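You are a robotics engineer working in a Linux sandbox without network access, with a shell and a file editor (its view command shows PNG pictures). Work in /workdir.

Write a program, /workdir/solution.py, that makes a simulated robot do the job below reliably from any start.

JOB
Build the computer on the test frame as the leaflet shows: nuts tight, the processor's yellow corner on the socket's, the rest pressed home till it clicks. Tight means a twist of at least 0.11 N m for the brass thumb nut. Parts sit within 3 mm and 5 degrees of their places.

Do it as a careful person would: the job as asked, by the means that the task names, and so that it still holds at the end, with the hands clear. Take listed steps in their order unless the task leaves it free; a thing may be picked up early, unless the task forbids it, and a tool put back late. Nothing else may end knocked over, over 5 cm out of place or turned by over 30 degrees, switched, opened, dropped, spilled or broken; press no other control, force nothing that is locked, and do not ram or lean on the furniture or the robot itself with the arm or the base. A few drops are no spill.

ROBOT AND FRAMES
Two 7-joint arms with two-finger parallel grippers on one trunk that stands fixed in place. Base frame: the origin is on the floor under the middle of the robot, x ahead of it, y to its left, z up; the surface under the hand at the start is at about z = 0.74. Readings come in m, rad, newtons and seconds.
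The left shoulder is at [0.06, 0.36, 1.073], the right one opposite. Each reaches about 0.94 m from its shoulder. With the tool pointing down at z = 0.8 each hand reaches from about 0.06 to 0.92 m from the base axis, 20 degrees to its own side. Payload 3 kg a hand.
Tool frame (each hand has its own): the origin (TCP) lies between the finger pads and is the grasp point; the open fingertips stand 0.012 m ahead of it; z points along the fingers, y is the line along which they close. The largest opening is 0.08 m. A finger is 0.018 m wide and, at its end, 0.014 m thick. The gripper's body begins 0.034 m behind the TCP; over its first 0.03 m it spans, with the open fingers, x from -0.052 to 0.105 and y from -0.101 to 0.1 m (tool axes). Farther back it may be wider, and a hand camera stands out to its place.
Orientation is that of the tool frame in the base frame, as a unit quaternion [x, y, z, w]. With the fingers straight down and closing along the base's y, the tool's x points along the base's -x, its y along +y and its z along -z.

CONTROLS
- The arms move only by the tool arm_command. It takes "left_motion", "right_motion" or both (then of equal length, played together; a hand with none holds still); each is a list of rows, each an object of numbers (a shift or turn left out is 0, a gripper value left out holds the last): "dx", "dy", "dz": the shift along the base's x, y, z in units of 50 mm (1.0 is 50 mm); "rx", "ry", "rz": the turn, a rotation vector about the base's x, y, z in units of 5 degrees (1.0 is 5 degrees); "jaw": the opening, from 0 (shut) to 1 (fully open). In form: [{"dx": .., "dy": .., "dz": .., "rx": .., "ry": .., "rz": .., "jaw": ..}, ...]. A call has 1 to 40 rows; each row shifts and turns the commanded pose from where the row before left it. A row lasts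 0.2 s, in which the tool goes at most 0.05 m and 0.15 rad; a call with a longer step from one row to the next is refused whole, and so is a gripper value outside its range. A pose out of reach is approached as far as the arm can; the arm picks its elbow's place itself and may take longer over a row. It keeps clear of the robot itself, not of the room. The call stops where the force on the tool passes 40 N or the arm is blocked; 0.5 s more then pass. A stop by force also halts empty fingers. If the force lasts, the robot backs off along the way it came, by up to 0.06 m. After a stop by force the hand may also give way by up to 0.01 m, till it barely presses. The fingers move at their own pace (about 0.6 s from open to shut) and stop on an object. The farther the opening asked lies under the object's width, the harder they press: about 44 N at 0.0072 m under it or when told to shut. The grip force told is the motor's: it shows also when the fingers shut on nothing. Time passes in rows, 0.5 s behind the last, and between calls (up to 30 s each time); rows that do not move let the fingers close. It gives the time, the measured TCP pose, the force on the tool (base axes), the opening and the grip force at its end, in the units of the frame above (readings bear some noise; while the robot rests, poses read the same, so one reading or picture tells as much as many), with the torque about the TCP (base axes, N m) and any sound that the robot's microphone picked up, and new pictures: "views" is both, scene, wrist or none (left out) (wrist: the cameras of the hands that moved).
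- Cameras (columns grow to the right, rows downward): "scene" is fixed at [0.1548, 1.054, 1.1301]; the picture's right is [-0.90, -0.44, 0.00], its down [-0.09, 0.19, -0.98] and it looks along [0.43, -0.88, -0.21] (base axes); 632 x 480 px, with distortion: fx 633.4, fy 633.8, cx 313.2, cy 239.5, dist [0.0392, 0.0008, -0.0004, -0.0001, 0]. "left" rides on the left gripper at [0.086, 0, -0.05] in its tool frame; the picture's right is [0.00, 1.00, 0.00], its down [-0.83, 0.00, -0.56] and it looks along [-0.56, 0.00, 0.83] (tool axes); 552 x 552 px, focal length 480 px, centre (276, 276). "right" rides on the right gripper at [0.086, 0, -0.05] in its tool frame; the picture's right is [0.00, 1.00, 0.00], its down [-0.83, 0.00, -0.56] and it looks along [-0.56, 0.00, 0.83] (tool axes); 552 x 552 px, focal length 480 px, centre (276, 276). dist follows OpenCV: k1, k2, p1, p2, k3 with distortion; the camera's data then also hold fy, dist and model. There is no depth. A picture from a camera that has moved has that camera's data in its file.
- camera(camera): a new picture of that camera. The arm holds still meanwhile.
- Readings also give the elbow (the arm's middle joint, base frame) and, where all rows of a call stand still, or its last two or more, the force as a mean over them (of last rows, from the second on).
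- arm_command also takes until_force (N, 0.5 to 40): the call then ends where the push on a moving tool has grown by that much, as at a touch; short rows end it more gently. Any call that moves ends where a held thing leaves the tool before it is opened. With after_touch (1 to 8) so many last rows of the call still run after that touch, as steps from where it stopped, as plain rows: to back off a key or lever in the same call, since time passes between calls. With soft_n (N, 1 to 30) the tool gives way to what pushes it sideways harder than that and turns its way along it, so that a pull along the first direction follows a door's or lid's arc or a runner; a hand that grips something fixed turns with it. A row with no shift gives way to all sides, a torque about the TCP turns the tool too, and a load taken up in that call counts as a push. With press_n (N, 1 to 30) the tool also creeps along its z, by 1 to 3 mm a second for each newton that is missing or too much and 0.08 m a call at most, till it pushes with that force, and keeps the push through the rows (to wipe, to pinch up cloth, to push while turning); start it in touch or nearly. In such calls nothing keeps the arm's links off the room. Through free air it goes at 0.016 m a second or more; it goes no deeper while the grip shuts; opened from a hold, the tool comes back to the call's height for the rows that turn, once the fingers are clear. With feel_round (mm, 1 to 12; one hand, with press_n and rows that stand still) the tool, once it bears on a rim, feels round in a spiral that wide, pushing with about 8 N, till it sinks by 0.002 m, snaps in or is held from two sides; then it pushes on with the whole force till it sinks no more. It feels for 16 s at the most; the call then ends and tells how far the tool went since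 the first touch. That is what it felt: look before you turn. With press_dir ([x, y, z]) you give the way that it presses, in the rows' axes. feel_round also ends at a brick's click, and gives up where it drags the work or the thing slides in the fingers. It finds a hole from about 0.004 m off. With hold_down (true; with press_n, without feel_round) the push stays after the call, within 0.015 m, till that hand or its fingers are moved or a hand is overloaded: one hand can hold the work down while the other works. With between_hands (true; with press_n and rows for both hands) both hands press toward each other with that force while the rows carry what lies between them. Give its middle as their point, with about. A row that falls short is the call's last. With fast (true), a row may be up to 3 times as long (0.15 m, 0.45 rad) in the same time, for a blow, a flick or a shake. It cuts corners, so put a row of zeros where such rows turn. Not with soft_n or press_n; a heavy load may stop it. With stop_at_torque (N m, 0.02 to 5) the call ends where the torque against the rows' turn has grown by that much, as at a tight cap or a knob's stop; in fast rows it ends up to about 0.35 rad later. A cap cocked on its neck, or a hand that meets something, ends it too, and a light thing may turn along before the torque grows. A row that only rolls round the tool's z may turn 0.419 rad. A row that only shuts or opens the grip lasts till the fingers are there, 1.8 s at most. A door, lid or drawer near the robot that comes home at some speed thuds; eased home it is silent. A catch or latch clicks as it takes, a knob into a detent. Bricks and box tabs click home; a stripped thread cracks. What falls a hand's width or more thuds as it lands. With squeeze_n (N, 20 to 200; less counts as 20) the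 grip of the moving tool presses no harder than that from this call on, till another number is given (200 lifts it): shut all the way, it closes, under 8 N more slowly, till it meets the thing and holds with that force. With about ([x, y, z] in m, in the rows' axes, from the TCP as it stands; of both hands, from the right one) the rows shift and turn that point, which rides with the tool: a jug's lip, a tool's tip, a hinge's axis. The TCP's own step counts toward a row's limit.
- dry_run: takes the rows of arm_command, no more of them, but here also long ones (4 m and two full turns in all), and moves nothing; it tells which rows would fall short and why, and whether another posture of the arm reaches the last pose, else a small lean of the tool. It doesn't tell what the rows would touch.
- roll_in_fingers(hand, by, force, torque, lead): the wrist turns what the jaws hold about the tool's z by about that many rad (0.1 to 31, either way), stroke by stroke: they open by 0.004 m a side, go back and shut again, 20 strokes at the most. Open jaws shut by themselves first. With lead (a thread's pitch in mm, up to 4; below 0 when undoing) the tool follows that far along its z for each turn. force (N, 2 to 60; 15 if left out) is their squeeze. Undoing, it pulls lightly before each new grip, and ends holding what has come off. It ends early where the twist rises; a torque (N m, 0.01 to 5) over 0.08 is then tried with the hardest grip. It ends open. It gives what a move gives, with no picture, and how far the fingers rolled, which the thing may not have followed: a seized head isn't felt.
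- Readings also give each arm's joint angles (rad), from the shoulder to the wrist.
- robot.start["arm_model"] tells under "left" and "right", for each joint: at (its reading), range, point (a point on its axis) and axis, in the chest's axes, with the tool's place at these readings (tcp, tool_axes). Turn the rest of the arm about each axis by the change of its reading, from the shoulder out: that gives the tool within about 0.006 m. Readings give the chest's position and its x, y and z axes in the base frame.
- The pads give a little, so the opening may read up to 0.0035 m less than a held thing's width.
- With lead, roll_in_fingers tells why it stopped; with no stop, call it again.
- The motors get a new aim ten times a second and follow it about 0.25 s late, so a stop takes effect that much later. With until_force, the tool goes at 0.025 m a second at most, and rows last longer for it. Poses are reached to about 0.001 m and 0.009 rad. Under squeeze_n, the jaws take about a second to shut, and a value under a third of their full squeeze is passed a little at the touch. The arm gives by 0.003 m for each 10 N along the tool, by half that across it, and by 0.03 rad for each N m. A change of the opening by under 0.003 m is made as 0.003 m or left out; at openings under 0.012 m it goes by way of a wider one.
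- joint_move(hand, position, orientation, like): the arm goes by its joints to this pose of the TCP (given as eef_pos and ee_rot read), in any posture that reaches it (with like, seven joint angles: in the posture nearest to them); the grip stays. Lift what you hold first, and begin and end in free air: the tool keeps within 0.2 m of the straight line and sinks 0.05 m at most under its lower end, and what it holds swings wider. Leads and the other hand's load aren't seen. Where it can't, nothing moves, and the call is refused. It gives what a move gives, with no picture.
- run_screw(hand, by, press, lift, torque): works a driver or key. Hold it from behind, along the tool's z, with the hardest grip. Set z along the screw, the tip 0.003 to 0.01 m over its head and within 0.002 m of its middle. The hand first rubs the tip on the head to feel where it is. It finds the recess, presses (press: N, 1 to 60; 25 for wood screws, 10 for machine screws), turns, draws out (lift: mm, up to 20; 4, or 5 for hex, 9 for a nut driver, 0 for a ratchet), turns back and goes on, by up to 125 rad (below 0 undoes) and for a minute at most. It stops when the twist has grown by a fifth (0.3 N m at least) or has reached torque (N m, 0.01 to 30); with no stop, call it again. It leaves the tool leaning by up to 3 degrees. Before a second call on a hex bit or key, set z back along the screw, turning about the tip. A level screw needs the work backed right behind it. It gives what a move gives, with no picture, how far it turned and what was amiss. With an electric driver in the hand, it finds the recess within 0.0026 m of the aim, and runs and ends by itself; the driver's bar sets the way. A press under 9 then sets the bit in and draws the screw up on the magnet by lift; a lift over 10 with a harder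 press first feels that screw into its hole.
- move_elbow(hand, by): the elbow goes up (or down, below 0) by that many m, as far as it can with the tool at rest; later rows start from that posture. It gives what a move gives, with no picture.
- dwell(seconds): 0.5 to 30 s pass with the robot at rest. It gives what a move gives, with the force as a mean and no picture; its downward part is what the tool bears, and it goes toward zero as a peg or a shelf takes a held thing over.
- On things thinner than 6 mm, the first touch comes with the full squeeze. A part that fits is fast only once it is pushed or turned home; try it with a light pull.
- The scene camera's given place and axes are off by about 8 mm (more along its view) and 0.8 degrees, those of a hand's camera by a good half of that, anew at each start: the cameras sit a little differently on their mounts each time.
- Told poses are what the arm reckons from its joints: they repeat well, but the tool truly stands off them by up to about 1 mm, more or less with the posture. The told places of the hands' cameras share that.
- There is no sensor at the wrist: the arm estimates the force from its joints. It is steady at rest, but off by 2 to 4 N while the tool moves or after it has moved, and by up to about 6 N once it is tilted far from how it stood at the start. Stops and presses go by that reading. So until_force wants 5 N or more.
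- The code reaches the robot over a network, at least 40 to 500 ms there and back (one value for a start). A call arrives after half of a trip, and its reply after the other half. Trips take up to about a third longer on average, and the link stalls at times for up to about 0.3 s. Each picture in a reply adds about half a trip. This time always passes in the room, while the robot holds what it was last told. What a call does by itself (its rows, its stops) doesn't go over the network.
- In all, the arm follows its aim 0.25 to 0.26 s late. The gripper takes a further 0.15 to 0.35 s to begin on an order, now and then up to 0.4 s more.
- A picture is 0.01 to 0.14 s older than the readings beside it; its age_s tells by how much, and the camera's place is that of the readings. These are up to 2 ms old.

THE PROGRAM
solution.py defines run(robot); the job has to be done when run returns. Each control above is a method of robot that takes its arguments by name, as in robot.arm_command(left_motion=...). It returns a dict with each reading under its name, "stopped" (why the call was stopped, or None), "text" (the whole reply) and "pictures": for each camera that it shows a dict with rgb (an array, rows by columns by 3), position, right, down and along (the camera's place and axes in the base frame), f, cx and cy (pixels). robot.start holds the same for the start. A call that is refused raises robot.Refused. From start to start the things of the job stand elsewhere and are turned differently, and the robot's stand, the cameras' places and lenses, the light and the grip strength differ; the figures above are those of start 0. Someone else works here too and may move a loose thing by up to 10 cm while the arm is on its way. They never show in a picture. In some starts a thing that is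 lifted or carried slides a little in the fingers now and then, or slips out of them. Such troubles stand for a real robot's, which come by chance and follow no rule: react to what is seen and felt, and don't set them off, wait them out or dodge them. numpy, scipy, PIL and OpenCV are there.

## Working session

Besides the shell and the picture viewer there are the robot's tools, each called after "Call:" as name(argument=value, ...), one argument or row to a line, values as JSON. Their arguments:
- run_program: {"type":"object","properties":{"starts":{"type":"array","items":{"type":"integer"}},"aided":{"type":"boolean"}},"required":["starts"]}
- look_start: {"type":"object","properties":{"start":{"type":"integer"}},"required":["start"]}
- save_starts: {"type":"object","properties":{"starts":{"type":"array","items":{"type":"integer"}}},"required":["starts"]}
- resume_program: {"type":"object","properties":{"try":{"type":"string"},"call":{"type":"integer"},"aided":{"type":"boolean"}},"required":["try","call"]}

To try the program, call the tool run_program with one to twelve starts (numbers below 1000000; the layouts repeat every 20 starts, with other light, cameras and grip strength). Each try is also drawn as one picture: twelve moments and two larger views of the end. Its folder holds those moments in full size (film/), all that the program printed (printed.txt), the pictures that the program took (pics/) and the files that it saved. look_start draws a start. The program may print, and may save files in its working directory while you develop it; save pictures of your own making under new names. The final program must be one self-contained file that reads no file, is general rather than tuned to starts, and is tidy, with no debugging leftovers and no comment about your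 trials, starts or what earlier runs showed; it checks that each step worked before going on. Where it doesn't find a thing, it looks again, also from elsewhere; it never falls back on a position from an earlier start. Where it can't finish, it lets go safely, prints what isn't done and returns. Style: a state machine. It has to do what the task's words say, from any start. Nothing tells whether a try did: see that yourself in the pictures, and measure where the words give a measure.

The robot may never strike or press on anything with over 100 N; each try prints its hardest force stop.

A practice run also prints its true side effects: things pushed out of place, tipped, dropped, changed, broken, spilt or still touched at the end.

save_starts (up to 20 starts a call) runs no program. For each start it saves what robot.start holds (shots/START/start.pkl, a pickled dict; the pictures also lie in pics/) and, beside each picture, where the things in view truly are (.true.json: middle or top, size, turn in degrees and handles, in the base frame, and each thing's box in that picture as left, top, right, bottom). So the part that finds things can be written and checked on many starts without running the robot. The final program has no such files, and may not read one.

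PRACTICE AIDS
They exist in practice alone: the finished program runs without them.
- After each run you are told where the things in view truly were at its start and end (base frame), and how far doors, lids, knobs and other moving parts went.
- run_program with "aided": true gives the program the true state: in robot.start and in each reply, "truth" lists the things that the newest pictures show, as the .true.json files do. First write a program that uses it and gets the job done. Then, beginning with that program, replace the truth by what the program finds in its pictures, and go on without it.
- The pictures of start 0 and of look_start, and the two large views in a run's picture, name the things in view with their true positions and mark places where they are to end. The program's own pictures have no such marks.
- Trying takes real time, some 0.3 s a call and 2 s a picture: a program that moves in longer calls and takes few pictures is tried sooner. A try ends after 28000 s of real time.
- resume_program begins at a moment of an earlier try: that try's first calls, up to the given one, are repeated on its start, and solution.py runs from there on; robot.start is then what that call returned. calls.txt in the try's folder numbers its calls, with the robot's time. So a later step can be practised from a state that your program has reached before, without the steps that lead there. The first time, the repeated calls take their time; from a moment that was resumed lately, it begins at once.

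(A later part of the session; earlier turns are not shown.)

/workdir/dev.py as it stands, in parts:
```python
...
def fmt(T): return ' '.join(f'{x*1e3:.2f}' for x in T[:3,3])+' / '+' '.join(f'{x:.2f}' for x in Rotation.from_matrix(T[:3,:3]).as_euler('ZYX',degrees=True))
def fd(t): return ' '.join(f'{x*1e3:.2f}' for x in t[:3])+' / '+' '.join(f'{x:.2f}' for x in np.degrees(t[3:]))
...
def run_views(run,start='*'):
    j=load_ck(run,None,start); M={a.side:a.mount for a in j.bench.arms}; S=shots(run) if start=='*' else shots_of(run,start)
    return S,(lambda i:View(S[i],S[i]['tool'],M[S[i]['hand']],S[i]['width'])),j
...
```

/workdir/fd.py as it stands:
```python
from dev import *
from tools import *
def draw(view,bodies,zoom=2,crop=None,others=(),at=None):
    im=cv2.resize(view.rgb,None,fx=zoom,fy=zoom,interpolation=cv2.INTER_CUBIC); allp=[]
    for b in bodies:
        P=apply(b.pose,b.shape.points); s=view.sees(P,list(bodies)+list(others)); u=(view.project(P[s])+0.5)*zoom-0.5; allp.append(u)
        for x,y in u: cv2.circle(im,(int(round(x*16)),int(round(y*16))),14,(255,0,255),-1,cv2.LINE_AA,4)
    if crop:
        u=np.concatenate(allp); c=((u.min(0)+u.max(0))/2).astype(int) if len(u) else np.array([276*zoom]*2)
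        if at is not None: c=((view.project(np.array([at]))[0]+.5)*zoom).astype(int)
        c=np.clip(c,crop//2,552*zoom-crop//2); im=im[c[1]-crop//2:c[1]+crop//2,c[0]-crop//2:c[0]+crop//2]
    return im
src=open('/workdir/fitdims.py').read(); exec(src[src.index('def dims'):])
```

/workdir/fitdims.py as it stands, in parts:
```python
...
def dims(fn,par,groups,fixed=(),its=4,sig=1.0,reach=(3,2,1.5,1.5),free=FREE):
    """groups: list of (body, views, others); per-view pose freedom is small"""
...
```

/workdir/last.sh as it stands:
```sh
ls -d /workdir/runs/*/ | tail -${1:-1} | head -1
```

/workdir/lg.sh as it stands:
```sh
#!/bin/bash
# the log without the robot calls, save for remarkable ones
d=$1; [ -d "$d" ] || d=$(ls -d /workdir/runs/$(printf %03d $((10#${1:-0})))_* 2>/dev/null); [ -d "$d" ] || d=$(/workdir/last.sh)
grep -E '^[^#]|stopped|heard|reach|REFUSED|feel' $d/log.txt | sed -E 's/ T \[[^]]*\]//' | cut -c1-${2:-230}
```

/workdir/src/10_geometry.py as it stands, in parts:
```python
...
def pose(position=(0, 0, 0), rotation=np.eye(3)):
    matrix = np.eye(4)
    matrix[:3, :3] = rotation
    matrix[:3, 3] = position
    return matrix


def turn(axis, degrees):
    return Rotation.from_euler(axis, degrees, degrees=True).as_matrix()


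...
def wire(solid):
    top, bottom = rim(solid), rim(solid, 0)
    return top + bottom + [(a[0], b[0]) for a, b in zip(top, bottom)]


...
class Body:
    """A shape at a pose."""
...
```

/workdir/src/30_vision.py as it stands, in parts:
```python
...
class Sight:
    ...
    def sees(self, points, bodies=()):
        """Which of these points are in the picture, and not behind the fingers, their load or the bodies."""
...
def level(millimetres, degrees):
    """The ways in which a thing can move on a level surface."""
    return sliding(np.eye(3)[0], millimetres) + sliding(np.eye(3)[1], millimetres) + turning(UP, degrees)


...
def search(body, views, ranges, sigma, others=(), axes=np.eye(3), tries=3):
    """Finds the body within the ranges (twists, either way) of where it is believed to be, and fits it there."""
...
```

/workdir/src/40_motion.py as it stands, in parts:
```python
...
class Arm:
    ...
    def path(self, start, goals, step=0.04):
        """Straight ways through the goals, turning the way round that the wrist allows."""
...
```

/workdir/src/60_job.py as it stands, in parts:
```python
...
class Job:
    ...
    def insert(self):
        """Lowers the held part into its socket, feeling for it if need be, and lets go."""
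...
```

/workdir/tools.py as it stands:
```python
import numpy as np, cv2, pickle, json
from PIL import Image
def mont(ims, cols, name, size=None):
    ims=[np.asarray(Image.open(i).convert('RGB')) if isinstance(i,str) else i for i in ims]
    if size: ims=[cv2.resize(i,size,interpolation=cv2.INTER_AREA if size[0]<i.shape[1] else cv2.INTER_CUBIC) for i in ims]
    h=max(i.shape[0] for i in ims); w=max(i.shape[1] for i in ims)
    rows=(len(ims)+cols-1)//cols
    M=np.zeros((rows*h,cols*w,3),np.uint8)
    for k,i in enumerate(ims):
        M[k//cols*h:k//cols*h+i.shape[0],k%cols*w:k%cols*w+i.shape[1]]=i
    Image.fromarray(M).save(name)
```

```bash
cd /workdir && grep -n "shot" runs/029_start34/log.txt | awk -F'[ #]' '$2>316 && $2<415' | cut -d: -f2- | tr '\n' ';'; cat > tmp/v1.py <<'EOF'
import sys; sys.path.insert(0,'/workdir')
from fd import *
S,V,j=run_views(29,34)
idx={s['call']:i for i,s in enumerate(S)}
calls=sorted(idx)
P=Body(POWER.shape,pose([.395,-.403,.744],turn('z',-89.1)))
M=Body(MEMORY.shape,pose([.3434,-.2987,.7445],turn('z',-89)))
a=[c for c in calls if 317<c<333]; b=[c for c in calls if 390<c<400]
print(a,b)
mont([draw(V(idx[c]),[P],zoom=2,crop=600) for c in a]+[draw(V(idx[c]),[M],zoom=1.087) for c in b],3,'tmp/a.png')
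EOF
python3 tmp/v1.py
```

```text
#317 shot 72 right find:power module;#320 shot 73 right pick:power module;#323 shot 74 right pick:power module;#331 shot 75 right pick:power module;#335 shot 76 right insert:power module;#339 shot 77 right insert:power module;#356 shot 78 right inspect:power module;#359 shot 79 right inspect:power module;#363 shot 80 right recover:power module;#366 shot 81 right inspect:power module;#369 shot 82 right inspect:power module;#373 shot 83 right recover:power module;#376 shot 84 right inspect:power module;#379 shot 85 right inspect:power module;#383 shot 86 right recover:power module;#386 shot 87 right find:memory module;#392 shot 88 left pick:memory module;#394 shot 89 left pick:memory module;#398 shot 90 left pick:memory module;#401 shot 91 left insert:memory module;#404 shot 92 left insert:memory module;[320, 323, 331] [392, 394, 398]
```

View /workdir/tmp/a.png

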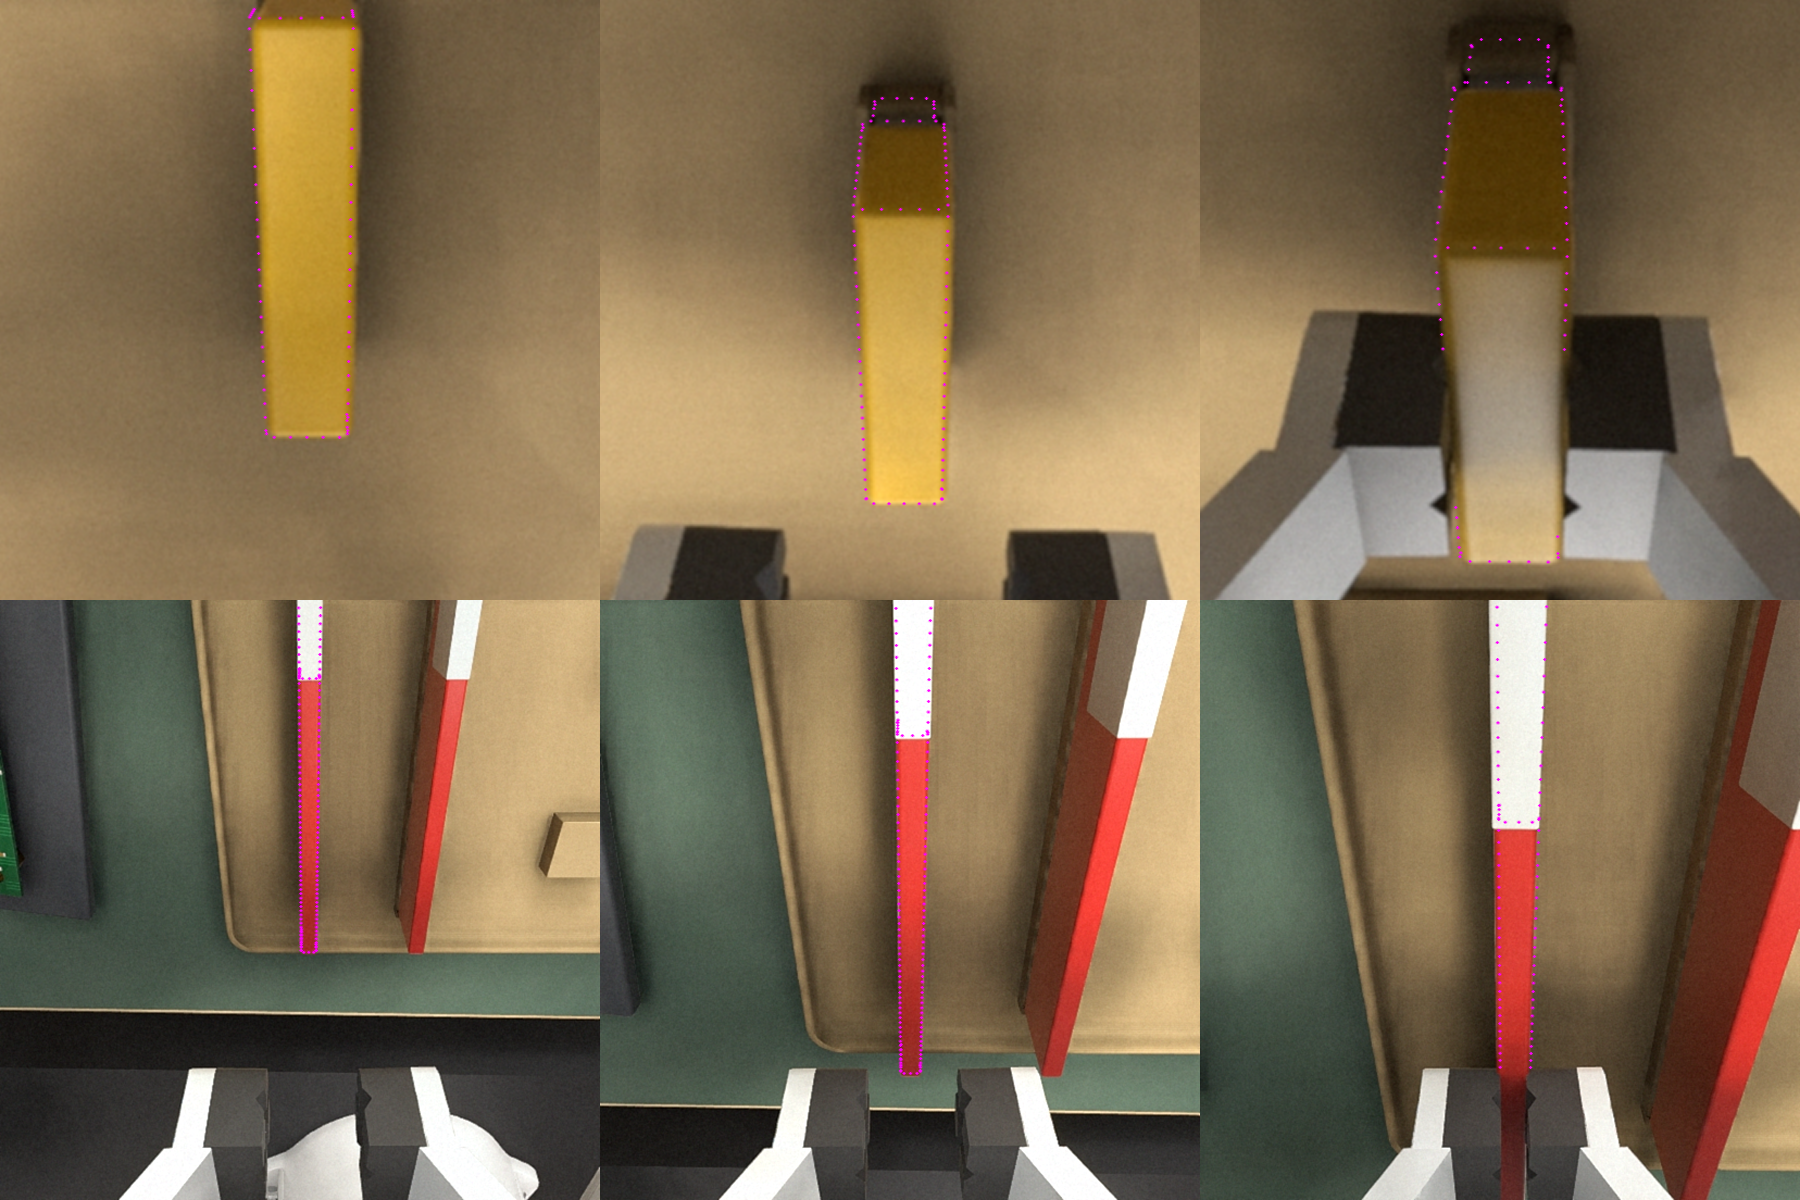

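```bash
cd /workdir && sed -n '/def dims/,$p' fitdims.py; for s in 27 30; do echo "--- $s"; ./lg.sh runs/029_start$s 200 | grep -v "settled\|follow\|detect\|elbow\|move by" | awk '/== find:power/{f=1} f' | cut -c1-170 | head -75; done; grep -h " w [0-9.]*/35" runs/029_start27/log.txt | sed -E 's/.* w ([0-9.]+)\/.*/\1/' | sort -n | uniq -c
```

```text
def dims(fn,par,groups,fixed=(),its=4,sig=1.0,reach=(3,2,1.5,1.5),free=FREE):
    """groups: list of (body, views, others); per-view pose freedom is small"""
    keys=[k for k in par if k not in fixed]; par=dict(par); p0=dict(par)
    for it in range(its):
        solids,lines=fn(**par); sh=Shape(solids,lines)
        def pts(pp):
            L=np.array(fn(**pp)[1],float); out=[]
            for k in range(len(L)):
                n=(sh.line==k).sum(); out+=[L[k,0]+(L[k,1]-L[k,0])*(i+0.5)/n for i in range(n)]
            return np.array(out)
        D=np.stack([(pts({**par,k:par[k]+0.01})-pts(par))/0.01*MM for k in keys],-1)
        K=len(keys); A=np.eye(K)/sig**2; g=-np.array([par[k]-p0[k] for k in keys])/sig**2
        stat=np.zeros((len(lines),3))
        for body,views,others in groups:
            body.shape=sh; sl=adjust([body],views,[free],others,reaches=(reach[min(it,3)],)*2)
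            n=K+6+6*len(views); M=np.zeros((n,n)); r=np.zeros(n)
            M[K:K+6,K:K+6]=np.diag(free**-2); M[K+6:,K+6:]=np.diag(np.tile(POSTURE_SPREAD,len(views))**-2); r[K+6:]=-M[K+6:,K+6:]@sl.ravel()
            for v,view in enumerate(views):
                s=view.sees(apply(body.pose,sh.points),[body]+list(others))
                if s.sum()<4: continue
                eye=view.eye@nudged(np.eye(4),sl[v]); R=reach[min(it,3)]
                world,local,pull,shift,w=find_edges(view,eye,body,s,R); w=w/(1+(shift/(0.45*R))**2)**2
                o=pull@eye[:3,:3].T
                J=np.c_[np.einsum('ni,nik->nk',o@body.pose[:3,:3],D[s]),o,np.cross(world-body.pose[:3,3],o),-pull,-np.cross(local,pull)]
                c=np.r_[0:K+6,K+6+6*v:K+12+6*v]; M[np.ix_(c,c)]+=J.T@(J*w[:,None]); r[c]+=J.T@(w*shift)
                np.add.at(stat,sh.line[s],np.c_[w*0+1,w,w*shift])
            X=np.linalg.solve(M[K:,K:],np.c_[M[K:,:K],r[K:]]); A+=M[:K,:K]-M[:K,K:]@X[:,:K]; g+=r[:K]-M[:K,K:]@X[:,K]
        d=np.linalg.solve(A,g)
        for k,x in zip(keys,d): par[k]+=x
    sd=np.sqrt(np.diag(np.linalg.inv(A)))
    print(' '.join(f'{k}={par[k]:.2f}'+(f'(±{s:.2f})' if s>0.12 else '') for k,s in zip(keys,sd)),'| support',[round(float(b.support),2) for b,_,_ in groups][:8])
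    return par,stat
--- 27
== find:power module try 0 real 613 call 360
== pick:power module try 0 real 618 call 363
    plan 1.37 left hold -11.00 0.00 13.00 / 0.00 -90.00 0.00 open 63.5 yaw -98 HAND_OVER
    examine power module 1v 0.51 @ 416.85 -258.55 748.67 / 177.53 89.89 -84.22 d 0.55 -0.22 -1.03 / -0.07 -0.02 -0.09 1.2s
    examine power module 2v 0.42/0.28 @ 416.89 -258.39 748.59 / -137.35 89.88 -39.13 d 0.04 0.17 -0.08 / -0.09 -0.02 0.04 0.1s
    grip 0.38 0.04 -0.21 / -0.21 -0.28 0.10 seen 0.63 0.04 -0.43 / -0.21 -1.15 0.10 0.14
== hand_over:power module try 0 real 642 call 378
    examine power module 1v 0.50 @ 404.32 -83.73 942.07 / -90.02 0.31 -0.10 d -0.72 0.89 2.11 / 0.02 -0.02 -0.12 0.3s
    examine power module 2v 0.42/0.34 @ 404.14 -83.80 942.03 / -89.97 0.32 -0.12 d -0.18 -0.06 -0.04 / 0.00 0.01 0.05 0.1s
    grip 0.41 0.10 0.33 / -0.06 0.23 0.19 seen 1.12 0.10 0.59 / -0.06 -1.07 0.19 0.32
== insert:power module try 0 real 683 call 396
    sight_base base 1v 0.51 @ 470.99 -13.22 764.56 / -108.61 0.01 -0.03 d 2.36 0.00 -0.86 / 0.02 0.03 0.07 0.4s
    insert base 2v 0.47/0.39 @ 469.20 -12.77 764.83 / -108.60 0.00 0.01 d -1.79 0.45 0.27 / -0.00 -0.01 0.01 0.2s
    on seat power module 0.51 -0.84 10.99 / 0.02 -0.06 0.01 0.54
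#412 t=822 r arm_ motion=3 ress_n=8 ss_dir=[0, 0, -1] _round=2 | 444.3 -84.7 802.8 ypr -19.0 0.4 0.1 F [-1.5, -0.3, 0.9] w 11.0/37 the right tool went since the first tou
    on seat power module 0.97 -1.43 4.09 / -0.56 0.12 -0.25 0.54
== inspect:power module try 0 real 731 call 414
    examine power module 1v 0.48 @ 441.08 -83.27 770.49 / -108.77 0.14 -0.23 d -2.54 1.04 1.07 / 0.01 -0.02 0.39 0.4s
    examine power module 2v 0.45/0.43 @ 441.22 -83.24 769.98 / -108.83 0.18 -0.26 d 0.14 0.03 -0.50 / 0.05 0.01 -0.05 0.1s
    inspect base 2v 0.58/0.53 @ 468.85 -13.27 764.78 / -108.65 0.09 0.05 d -0.35 -0.50 -0.05 / 0.07 -0.08 -0.05 0.3s
!! TROUBLE inspect the power module sits askew
== recover:power module try 1 real 738 call 419
== inspect:power module try 1 real 744 call 423
    examine power module 1v 0.52 @ 441.41 -84.01 769.45 / -108.79 0.13 -0.15 d -3.21 1.13 4.36 / 0.00 0.07 0.07 0.6s
    examine power module 2v 0.43/0.42 @ 441.17 -84.06 770.47 / -108.68 -0.00 -0.14 d -0.24 -0.05 1.02 / -0.13 0.03 0.10 0.1s
    inspect base 2v 0.60/0.54 @ 469.12 -13.48 764.89 / -108.65 0.21 -0.07 d 0.27 0.68 0.12 / 0.06 -0.04 0.20 0.3s
!! TROUBLE inspect the power module sits askew
== recover:power module try 2 real 751 call 427
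== inspect:power module try 2 real 756 call 430
    examine power module 1v 0.49 @ 441.36 -83.77 769.53 / -108.89 0.07 -0.07 d -3.45 1.23 4.32 / -0.06 0.05 0.01 0.6s
    examine power module 2v 0.39/0.38 @ 442.10 -83.91 767.38 / -108.94 0.09 -0.03 d 0.74 -0.14 -2.16 / 0.00 -0.05 -0.05 0.1s
    inspect base 2v 0.62/0.57 @ 469.09 -13.39 764.81 / -108.74 0.19 -0.00 d -0.02 0.66 -0.09 / 0.03 -0.06 0.16 0.3s
!! TROUBLE inspect the power module sits askew
== recover:power module try 3 real 763 call 434
== choose:power module try 3 real 767 call 437
== find:memory module try 0 real 767 call 437
== pick:memory module try 0 real 771 call 439
    plan 2.33 right hold 0.00 -30.00 36.00 / 90.00 0.00 0.00 open 17.6 yaw -0 INSERT
    examine memory module 1v 0.37 @ 390.25 -199.71 743.15 / -90.26 -0.06 0.35 d 0.64 0.45 4.65 / 0.00 0.01 -0.16 0.9s
    examine memory module 2v 0.45/0.39 @ 389.90 -199.83 744.29 / -90.12 0.00 0.26 d -0.35 -0.13 1.14 / 0.07 0.09 0.14 0.1s
    grip -0.13 0.10 -0.25 / 0.21 0.20 -0.09 seen -0.44 0.10 0.06 / 0.21 0.70 -0.09 0.44
== insert:memory module try 0 real 785 call 448
    sight_base base 1v 0.49 @ 468.28 -13.62 765.54 / -108.82 0.13 -0.08 d -0.84 0.71 0.73 / 0.05 0.01 0.10 0.2s
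    insert base 2v 0.45/0.45 @ 468.17 -13.51 765.71 / -108.89 0.06 -0.05 d -0.10 0.11 0.17 / 0.08 0.03 -0.07 0.2s
    on seat memory module 0.06 0.48 6.84 / -0.14 -0.00 0.40 0.45
    on seat memory module -0.97 -2.53 1.70 / -0.03 0.02 0.52 0.45
== inspect:memory module try 0 real 841 call 466
    examine memory module 1v 0.44 @ 465.83 -44.42 774.49 / -108.88 0.02 0.54 d -1.58 0.57 6.08 / -0.00 -0.02 0.03 0.9s
    examine memory module 2v 0.38/0.38 @ 467.35 -44.84 768.38 / -108.55 0.01 0.52 d 1.52 -0.42 -6.11 / -0.01 0.02 0.34 0.0s
    inspect base 2v 0.51/0.43 @ 466.93 -12.54 765.75 / -108.72 0.08 -0.01 d -1.24 0.97 0.04 / 0.08 -0.02 0.17 0.1s
    on seat memory module -0.54 -1.24 1.63 / 0.17 0.01 0.52 0.38
== push:memory module try 0 real 849 call 471
#479 t=955 r arm_ motion=2 views=none | 468.8 -44.7 811.9 ypr 71.7 0.2 -0.3 F [-0.4, -2.5, 8.6] w 0.0/29 heard: snap
== inspect:memory module try 0 real 861 call 480
    examine memory module 1v 0.50 @ 466.56 -47.01 771.65 / -108.89 -0.08 0.55 d -0.78 -2.17 4.45 / -0.10 -0.00 -0.34 0.9s
    examine memory module 2v 0.43/0.29 @ 466.19 -48.37 776.18 / -108.75 -0.10 0.43 d -0.37 -1.36 4.53 / 0.02 0.12 0.14 0.1s
    inspect base 2v 0.53/0.45 @ 466.97 -13.01 765.30 / -108.67 0.01 0.04 d 0.04 -0.47 -0.46 / -0.01 -0.04 0.05 0.1s
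!! TROUBLE inspect the memory module sits askew
== recover:memory module try 1 real 868 call 485
== inspect:memory module try 1 real 872 call 488
    examine memory module 1v 0.46 @ 469.00 -45.11 765.73 / -108.58 0.20 -0.13 d -0.24 0.75 -0.42 / -0.01 -0.03 0.21 0.5s
    examine memory module 2v 0.41/0.36 @ 468.48 -45.09 766.91 / -108.46 0.21 -0.02 d -0.52 0.01 1.17 / -0.03 -0.11 0.11 0.0s
    inspect base 2v 0.41/0.38 @ 467.08 -12.55 765.41 / -108.52 0.25 -0.16 d -0.79 0.09 0.11 / 0.05 -0.02 0.27 0.1s
    on seat memory module -0.59 -0.33 0.49 / 0.05 0.21 -0.02 0.41
== choose:memory module try 1 real 880 call 492
== find:memory module try 0 real 880 call 492
== pick:memory module try 0 real 884 call 495
    plan 2.90 right hold 0.00 27.00 36.00 / 90.00 0.00 0.00 open 17.6 yaw -0 INSERT
    examine memory module 1v 0.51 @ 383.20 -240.08 744.84 / -90.17 -0.39 0.37 d -6.89 -0.08 6.34 / -0.05 -0.00 -0.15 0.5s
    examine memory module 2v 0.57/0.52 @ 383.77 -240.01 748.32 / -90.06 -0.46 0.34 d 0.57 0.07 3.48 / -0.07 0.02 0.11 0.0s
    grip 0.15 0.22 0.22 / 0.10 0.12 0.05 seen 0.54 0.22 0.41 / 0.10 -0.63 0.05 0.67
== insert:memory module try 0 real 898 call 504
    watch_load memory module 1v 0.68 @ 457.94 -66.06 813.05 / -107.98 -0.03 -2.27 d -2.89 0.80 -2.75 / 0.96 2.73 0.01 0.0s
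    sight_base base 1v 0.39 @ 467.68 -12.09 764.89 / -109.04 0.01 0.01 d 0.60 0.46 -0.52 / 0.00 -0.02 -0.52 0.2s
    insert base 2v 0.40/0.36 @ 466.97 -12.22 765.01 / -108.65 0.05 0.03 d -0.71 -0.13 0.12 / 0.03 -0.04 0.39 0.1s
--- 30
== find:power module try 0 real 686 call 348
== pick:power module try 0 real 692 call 351
    plan 1.30 right hold -11.00 0.00 13.00 / 0.00 -90.00 0.00 open 63.5 yaw -79 HAND_OVER
    examine power module 1v 0.49 @ 417.21 -278.23 748.30 / -94.75 89.77 -15.27 d 0.15 -0.23 -1.40 / -0.05 0.00 -0.12 1.7s
    examine power module 2v 0.39/0.28 @ 417.02 -278.32 748.63 / -92.64 89.75 -13.26 d -0.20 -0.09 0.33 / -0.02 -0.01 0.11 0.1s
    grip 0.07 0.01 -0.30 / -0.10 -0.01 0.02 seen 0.22 0.01 -0.20 / -0.10 -1.01 0.02 0.24
== hand_over:power module try 0 real 717 call 363
    examine power module 1v 0.38 @ 394.73 -97.81 938.84 / 89.77 0.32 0.24 d -0.30 1.66 -1.43 / 0.01 -0.00 -0.21 0.4s
    examine power module 2v 0.36/0.30 @ 395.94 -97.69 942.84 / 89.76 0.35 0.24 d 1.20 0.13 4.01 / -0.02 -0.00 -0.01 0.1s
    grip -0.50 0.30 -0.20 / 0.06 0.06 0.11 seen 0.36 0.30 -0.88 / 0.06 -1.64 0.11 0.34
== insert:power module try 0 real 757 call 380
    sight_base base 1v 0.66 @ 428.17 -24.50 765.49 / -85.87 0.03 -0.01 d 0.03 -0.05 0.05 / 0.03 0.02 -0.38 0.5s
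    insert base 2v 0.61/0.55 @ 428.14 -24.50 765.50 / -85.85 0.06 -0.04 d -0.03 -0.00 0.01 / 0.06 0.05 0.02 0.1s
    on seat power module 0.12 0.88 8.90 / -179.90 0.05 -0.05 0.52
#392 t=937 l arm_ motion=3 ress_n=8 ss_dir=[0, 0, -1] _round=2 | 436.8 -100.1 802.2 ypr -175.9 -0.3 -0.0 F [-0.4, -0.5, 1.5] w 10.9/43 the left tool went since the first 
    on seat power module 1.28 2.50 3.41 / 179.87 -0.07 0.29 0.52
== inspect:power module try 0 real 797 call 394
    examine power module 1v 0.56 @ 438.41 -100.52 772.74 / 93.93 0.02 0.27 d 2.26 -0.12 3.34 / -0.09 -0.03 -0.08 0.3s
    examine power module 2v 0.50/0.44 @ 438.62 -100.53 773.44 / 94.01 0.16 0.24 d 0.21 -0.01 0.70 / -0.14 -0.03 0.07 0.0s
    inspect base 2v 0.63/0.63 @ 429.04 -25.55 765.43 / -85.56 0.11 0.05 d 0.90 -1.05 -0.07 / 0.11 -0.05 0.29 0.1s
!! TROUBLE inspect the power module sits askew
== recover:power module try 1 real 804 call 399
== inspect:power module try 1 real 813 call 404
    examine power module 1v 0.38 @ 434.77 -99.43 771.45 / -86.64 0.17 -0.15 d 0.03 1.02 5.71 / 0.02 -0.00 -1.18 0.5s
    examine power module 2v 0.35/0.34 @ 434.79 -99.58 770.26 / -86.61 0.16 -0.16 d 0.02 -0.16 -1.19 / -0.01 0.01 0.04 0.0s
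    inspect base 2v 0.47/0.40 @ 430.10 -25.04 765.09 / -85.62 0.19 -0.03 d 1.31 0.64 -0.34 / 0.05 -0.13 -0.16 0.3s
!! TROUBLE inspect the power module sits too high
== recover:power module try 2 real 825 call 410
== inspect:power module try 2 real 833 call 414
    examine power module 1v 0.50 @ 436.04 -99.83 768.90 / -85.62 0.01 -0.13 d 1.18 0.00 3.51 / -0.14 -0.00 -0.18 0.5s
    examine power module 2v 0.50/0.48 @ 435.93 -99.99 768.00 / -85.90 0.01 -0.14 d -0.11 -0.16 -0.90 / 0.00 0.01 -0.28 0.1s
    inspect base 2v 0.53/0.50 @ 430.08 -25.02 764.89 / -85.62 0.20 -0.02 d 1.19 0.04 -0.20 / 0.05 -0.10 -0.19 0.2s
!! TROUBLE inspect the power module sits too high
== recover:power module try 3 real 845 call 420
== choose:power module try 3 real 853 call 424
== find:memory module try 0 real 853 call 424
== pick:memory module try 0 real 857 call 426
    plan 2.29 right hold 0.00 -30.00 36.00 / 90.00 0.00 0.00 open 17.6 yaw 2 INSERT
    examine memory module 1v 0.55 @ 384.98 -218.46 739.78 / -88.16 0.03 0.16 d -2.48 0.14 1.28 / 0.01 -0.00 0.01 0.4s
    examine memory module 2v 0.41/0.31 @ 386.44 -218.34 737.33 / -88.09 0.01 0.19 d 1.46 0.12 -2.45 / -0.02 -0.04 0.07 0.0s
    grip 0.06 0.07 0.17 / 0.09 -0.19 -0.02 seen -0.30 0.07 0.66 / 0.09 0.35 -0.02 0.4
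== insert:memory module try 0 real 872 call 436
    sight_base base 1v 0.36 @ 428.91 -25.23 765.20 / -85.32 0.21 -0.18 d 0.16 -0.01 0.31 / 0.04 0.02 0.04 0.2s
    watch_load memory module 1v 0.46 @ 438.12 -56.54 787.28 / -85.78 0.32 -8.31 d -5.04 -0.40 3.90 / -0.40 7.53 -0.04 0.0s
    insert base 2v 0.34/0.31 @ 427.29 -25.45 764.87 / -85.40 0.00 -0.01 d -1.62 -0.23 -0.33 / 0.00 0.01 -0.08 0.1s
    on seat memory module -0.35 0.32 5.17 / 0.10 0.13 -0.32 0.41
    on seat memory module -1.75 -2.59 3.18 / 0.89 -0.16 -0.10 0.41
== inspect:memory module try 0 real 939 call 454
    examine memory module 1v 0.39 @ 435.79 -54.68 777.36 / -85.09 -0.08 -0.09 d -3.21 -0.82 8.31 / 0.08 -0.01 -0.58 0.7s
    examine memory module 2v 0.46/0.44 @ 439.37 -54.37 764.82 / -85.21 0.03 -0.05 d 3.58 0.31 -12.54 / 0.11 -0.03 -0.12 0.0s
    inspect base 2v 0.38/0.36 @ 429.19 -24.50 764.80 / -85.28 0.05 0.06 d 1.91 0.96 -0.08 / 0.06 -0.05 0.12 0.2s
!! TROUBLE inspect the memory module sits askew
== recover:memory module try 1 real 947 call 459
== find:memory module try 1 real 951 call 462
== pick:memory module try 1 real 955 call 464
    plan 2.46 right hold 0.00 -30.00 36.00 / -90.00 0.00 0.00 open 17.6 yaw -178 INSERT
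    examine memory module 1v 0.71 @ 390.24 -258.36 748.24 / -88.28 -0.04 0.27 d 0.77 1.24 9.74 / -0.11 0.00 -0.11 0.9s
    examine memory module 2v 0.65/0.57 @ 390.57 -258.42 748.72 / -88.33 -0.13 0.29 d 0.33 -0.06 0.48 / -0.08 -0.02 -0.04 0.1s
    grip -0.60 0.12 0.31 / -0.06 -0.04 -0.48 seen -0.95 0.12 1.49 / -0.06 0.61 -0.48 0.44
== insert:memory module try 1 real 975 call 476
    sight_base base 1v 0.43 @ 428.36 -24.18 764.75 / -85.27 0.14 -0.23 d -1.05 0.18 -0.05 / 0.08 0.00 0.14 0.3s
#481 t=1158 r arm_ motion=6 _force=7 | 412.9 -56.8 835.9 ypr -175.8 0.5 0.0 F [0.7, -3.7, 2.7] w 4.6/43 stopped in row 4 (right hand): the force on the tool changed by as
!! TROUBLE insert the right hand was stopped on its way
== recover:memory module try 2 real 990 call 481
== insert:memory module try 2 real 992 call 482
    watch_load memory module 1v 0.50 @ 450.19 -53.56 816.35 / -86.04 0.26 11.48 d 6.77 0.38 2.33 / 0.73 -11.08 -0.18 0.0s
    sight_base base 1v 0.45 @ 428.76 -23.97 764.77 / -85.65 0.11 0.04 d 0.40 0.22 0.02 / 0.11 -0.03 -0.38 0.4s
#486 t=1168 r arm_ motion=6 _force=7 | 414.0 -55.8 836.9 ypr -176.3 -11.2 -0.0 F [0.2, -1.7, 0.7] w 4.9/43 stopped in row 4 (right hand): the force on the tool changed by
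!! TROUBLE insert the right hand was stopped on its way
== recover:memory module try 3 real 1001 call 486
== set_aside:memory module try 3 real 1004 call 487
!! TROUBLE set_aside there is no place to lay the memory module down
== recover:memory module try 4 real 1004 call 487
== insert:memory module try 4 real 1004 call 487
    watch_load memory module 1v 0.34 @ 443.41 -53.81 813.57 / -86.03 -0.02 0.68 d 0.17 0.01 -0.97 / 0.00 -0.12 -0.01 0.1s
```

```bash
cd /workdir && cat > tmp/dm.py <<'EOF'
import sys; sys.path.insert(0,'/workdir')
import fd
from fd import *
S0=Shape
class Shape2(S0):
    def __init__(s,solids,lines,step=1.5,**k):
        S0.__init__(s,solids,lines,step,**k)
        s.line=np.concatenate([[i]*max(1,int(np.linalg.norm(b-a)/step+.01)) for i,(a,b) in enumerate(np.array(lines,float))])
fd.Shape=Shape2
truth={34:dict(M=[(.343,-.299,-89),(.344,-.339,-89)],P=(.395,-.403,-89),C=(.504,-.436,-89)),27:dict(M=[(.39,-.2,-90),(.39,-.24,-90)],C=(.548,-.34,-90)),30:dict(M=[(.388,-.218,-88),(.389,-.258,-88)],C=(.55,-.354,-88))}
def ram(t=5.8,L=132.2,h=32.7,t2=6.2,a=30.2,b=60.3,c=13.4,h2=32.7,lo=6):
    stick=box(0,0,t,L,lo,h); lab=box(0,(a+b)/2,t2,b-a,c,h2)
    lines=[((x,-L/2,h),(x,a,h)) for x in(-t/2,t/2)]+[((x,b,h),(x,L/2,h)) for x in(-t/2,t/2)]+rim(stick)[1::2]*3+wire(stick)[8:]+rim(lab)+rim(lab)[1::2]*2+wire(lab)[8:]+rim(lab,0)[::2]
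    return [stick,lab],lines
G=[]
for st,T in truth.items():
    S,V,j=run_views(29,st)
    first=min(i for i,s in enumerate(S) if s['tag'].startswith('insert:memory'))
    start=min(i for i,s in enumerate(S) if s['tag'].startswith('find:chipset'))
    for k,(x,y,yaw) in enumerate(T['M']):
        b=Body(Shape2(*ram()),pose([x,y,.7445],turn('z',yaw)))
        for hand in('left','right'):
            vs=[V(i) for i in range(start,first-1) if S[i]['hand']==hand and S[i]['tag'][:4] in('find','pick')]
            vs=[v for v in vs if v.sees(b.points).mean()>.3]
            if len(vs)>=3:
                bb=Body(b.shape,b.pose); search(bb,vs,level(2,.5),FREE); print(st,k,hand,len(vs),fmt(bb.pose),round(bb.support,2)); G.append((bb,vs,[]))
par,stat=dims(ram,dict(t=5.8,L=132.2,h=32.7,t2=6.2,a=30.2,b=60.3,c=13.4,h2=32.7,lo=6),G,fixed=('h','lo'))
for b,vs,_ in G: print(fmt(b.pose))
b,vs,_=G[-1]
mont([draw(v,[b],zoom=2,crop=600) for v in vs[-8:]],4,'tmp/a.png',(480,480))
EOF
python3 tmp/dm.py
```

```text
34 0 right 5 343.76 -298.37 744.91 / -89.10 0.68 0.39 0.57
34 1 right 10 344.15 -338.44 744.54 / -89.03 0.41 0.19 0.6
27 0 right 6 389.72 -199.71 744.22 / -89.97 0.28 0.22 0.56
27 1 left 5 390.58 -240.34 744.43 / -90.03 -0.39 0.45 0.53
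27 1 right 8 389.75 -239.72 743.91 / -89.90 0.38 0.23 0.62
30 0 right 8 387.86 -218.26 744.34 / -88.21 0.13 0.12 0.56
30 1 right 10 389.12 -258.52 744.43 / -88.16 -0.05 0.16 0.61Traceback (most recent call last):
  File "/workdir/tmp/dm.py", line 27, in <module>
    par,stat=dims(ram,dict(t=5.8,L=132.2,h=32.7,t2=6.2,a=30.2,b=60.3,c=13.4,h2=32.7,lo=6),G,fixed=('h','lo'))
             ~~~~^^^^^^^^^^^^^^^^^^^^^^^^^^^^^^^^^^^^^^^^^^^^^^^^^^^^^^^^^^^^^^^^^^^^^^^^^^^^^^^^^^^^^^^^^^^^
  File "<string>", line 11, in dims
  File "<string>", line 9, in pts
AttributeError: 'Shape' object has no attribute 'line'
```

View /workdir/tmp/a.png

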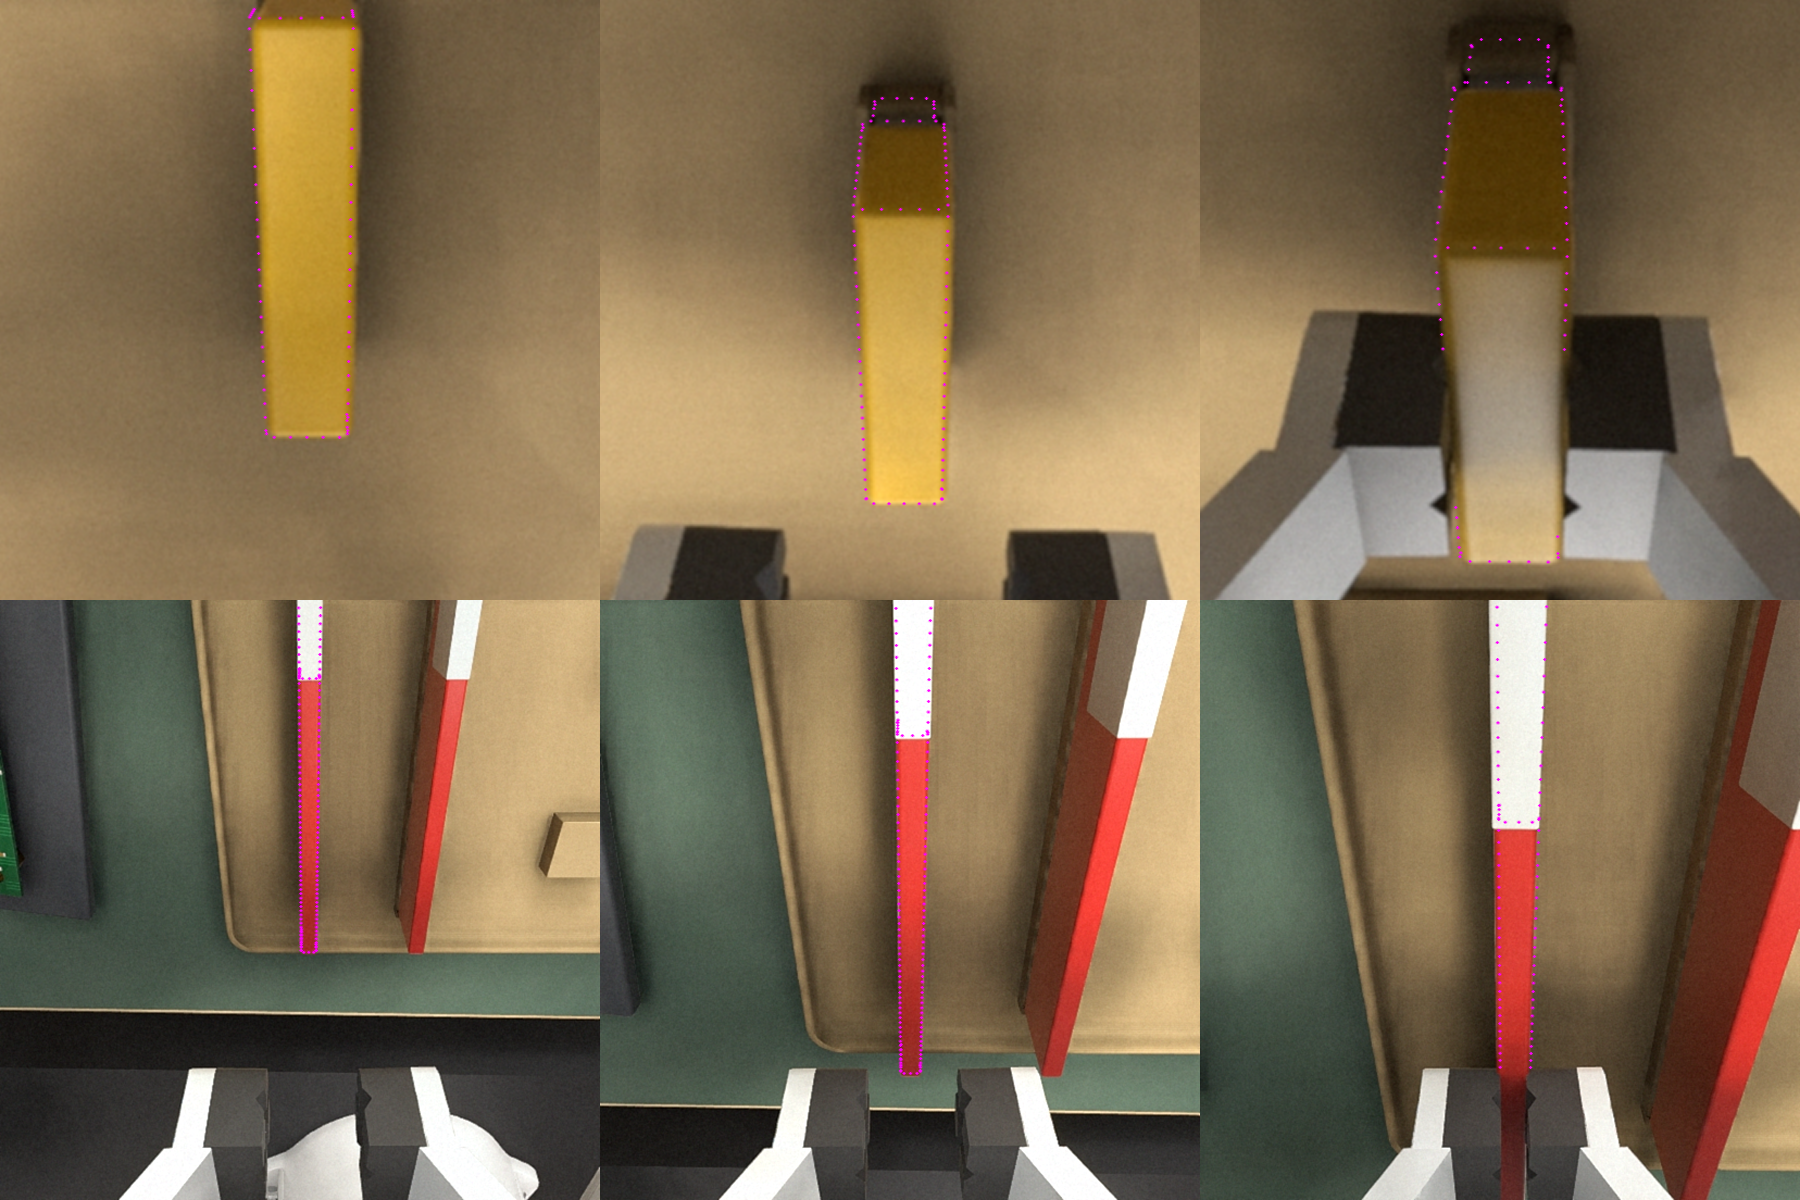

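```bash
cd /workdir && sed -i "s/^fd.Shape=Shape2/sys.modules['fd'].Shape=Shape2/" tmp/dm.py && cat >> tmp/dm.py <<'EOF'
def pw(t=11.9,L=51.8,h=33.7,c=9.6,t2=8.8,L2=49.7,lo=0):
    case,plug=box(0,0,t,L,c,h),box(0,0,t2,L2,lo,c)
    return [case,plug],wire(case)+wire(plug)[4:]
G=[]
for st,(T) in {34:pose([.395,-.403,.744],turn('z',-89)),27:pose([.41689,-.25839,.7498],Rotation.from_euler('ZYX',[-137.35,89.88,-39.13],degrees=True).as_matrix()),30:pose([.41702,-.27832,.7498],Rotation.from_euler('ZYX',[-92.64,89.75,-13.26],degrees=True).as_matrix())}.items():
    S,V,j=run_views(29,st)
    first=min(i for i,s in enumerate(S) if s['tag'].startswith(('insert:power','hand_over')))
    start=min(i for i,s in enumerate(S) if s['tag'].startswith('find:processor'))
    b=Body(Shape2(*pw()),T)
    start=max(i for i,s in enumerate(S) if s['tag'].startswith('find:processor'))
    for hand in('left','right'):
        vs=[V(i) for i in range(start,first-1) if S[i]['hand']==hand and S[i]['tag'][:4] in('find','pick')]
        vs=[v for v in vs if v.sees(b.points).mean()>.6]
        if len(vs)>=3:
            bb=Body(b.shape,b.pose); search(bb,vs,level(2,.5),FREE); print(st,hand,len(vs),fmt(bb.pose),round(bb.support,2)); G.append((bb,vs,[]))
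par,stat=dims(pw,dict(t=11.9,L=51.8,h=33.7,c=9.6,t2=8.8,L2=49.7,lo=0),G,fixed=('h',))
for b,vs,_ in G: print(fmt(b.pose))
print(np.c_[stat[:,0],stat[:,1]/np.maximum(stat[:,0],1),stat[:,2]/np.maximum(stat[:,1],.1)].round(2).T)
mont([draw(v,[b],zoom=3,crop=480) for b,vs,_ in (G[0],G[-1]) for v in vs[-4:]],4,'tmp/b.png',(480,480))
mont(['tmp/a.png','tmp/b.png'],1,'tmp/a.png')
EOF
python3 tmp/dm.py | tail -n +8
```

```text
t=5.57 L=132.20 t2=6.48 a=30.03 b=60.17 c=14.01 h2=33.17 | support [0.58, 0.6, 0.55, 0.53, 0.63, 0.56, 0.58]
343.73 -298.27 744.94 / -89.04 0.91 0.20
344.17 -338.45 744.37 / -88.99 0.36 0.03
389.73 -199.58 744.17 / -89.94 0.65 0.08
390.57 -240.49 743.98 / -89.93 -0.25 0.30
389.72 -239.79 743.87 / -89.86 0.37 0.02
387.87 -218.23 744.40 / -88.23 0.73 0.05
388.96 -258.30 744.63 / -88.09 0.62 -0.14
34 right 10 394.31 -402.97 743.56 / -89.14 -0.17 -0.02 0.41
27 right 6 416.01 -257.83 748.90 / 105.11 88.68 -156.75 0.54
30 right 10 416.97 -278.14 749.23 / 121.02 89.34 -159.61 0.52
t=11.51 L=51.31 c=9.75 t2=9.08(±0.15) L2=49.53 lo=0.21 | support [0.4, 0.51, 0.53]
394.94 -402.72 743.78 / -89.10 0.34 -0.24
416.10 -257.95 749.55 / 71.57 88.20 169.76
416.91 -277.97 749.43 / 99.45 89.58 178.80
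[[ 8.49e+02  1.36e+02  6.16e+02  1.32e+02  7.02e+02  1.13e+02  1.73e+02
   6.90e+01  2.96e+02  3.53e+02  2.05e+02  1.27e+02  6.23e+02  1.05e+02
   2.33e+02  6.00e+01  9.50e+01  1.24e+02  5.70e+01  4.00e+01]
 [ 6.80e-01  1.80e-01  5.30e-01  2.20e-01  5.30e-01  2.30e-01  5.10e-01
   3.80e-01  6.40e-01  5.80e-01  2.10e-01  5.60e-01  6.20e-01  2.20e-01
   9.00e-02  2.70e-01  6.60e-01  4.80e-01  2.90e-01  3.90e-01]
 [-2.00e-02 -1.10e-01 -5.00e-02  1.70e-01 -3.00e-02 -1.70e-01 -1.80e-01
  -1.00e-02  2.00e-02  1.00e-02  5.00e-02 -7.00e-02  1.00e-02 -1.00e-01
   2.00e-02 -1.60e-01  4.00e-02 -1.60e-01  1.80e-01 -1.40e-01]]
```

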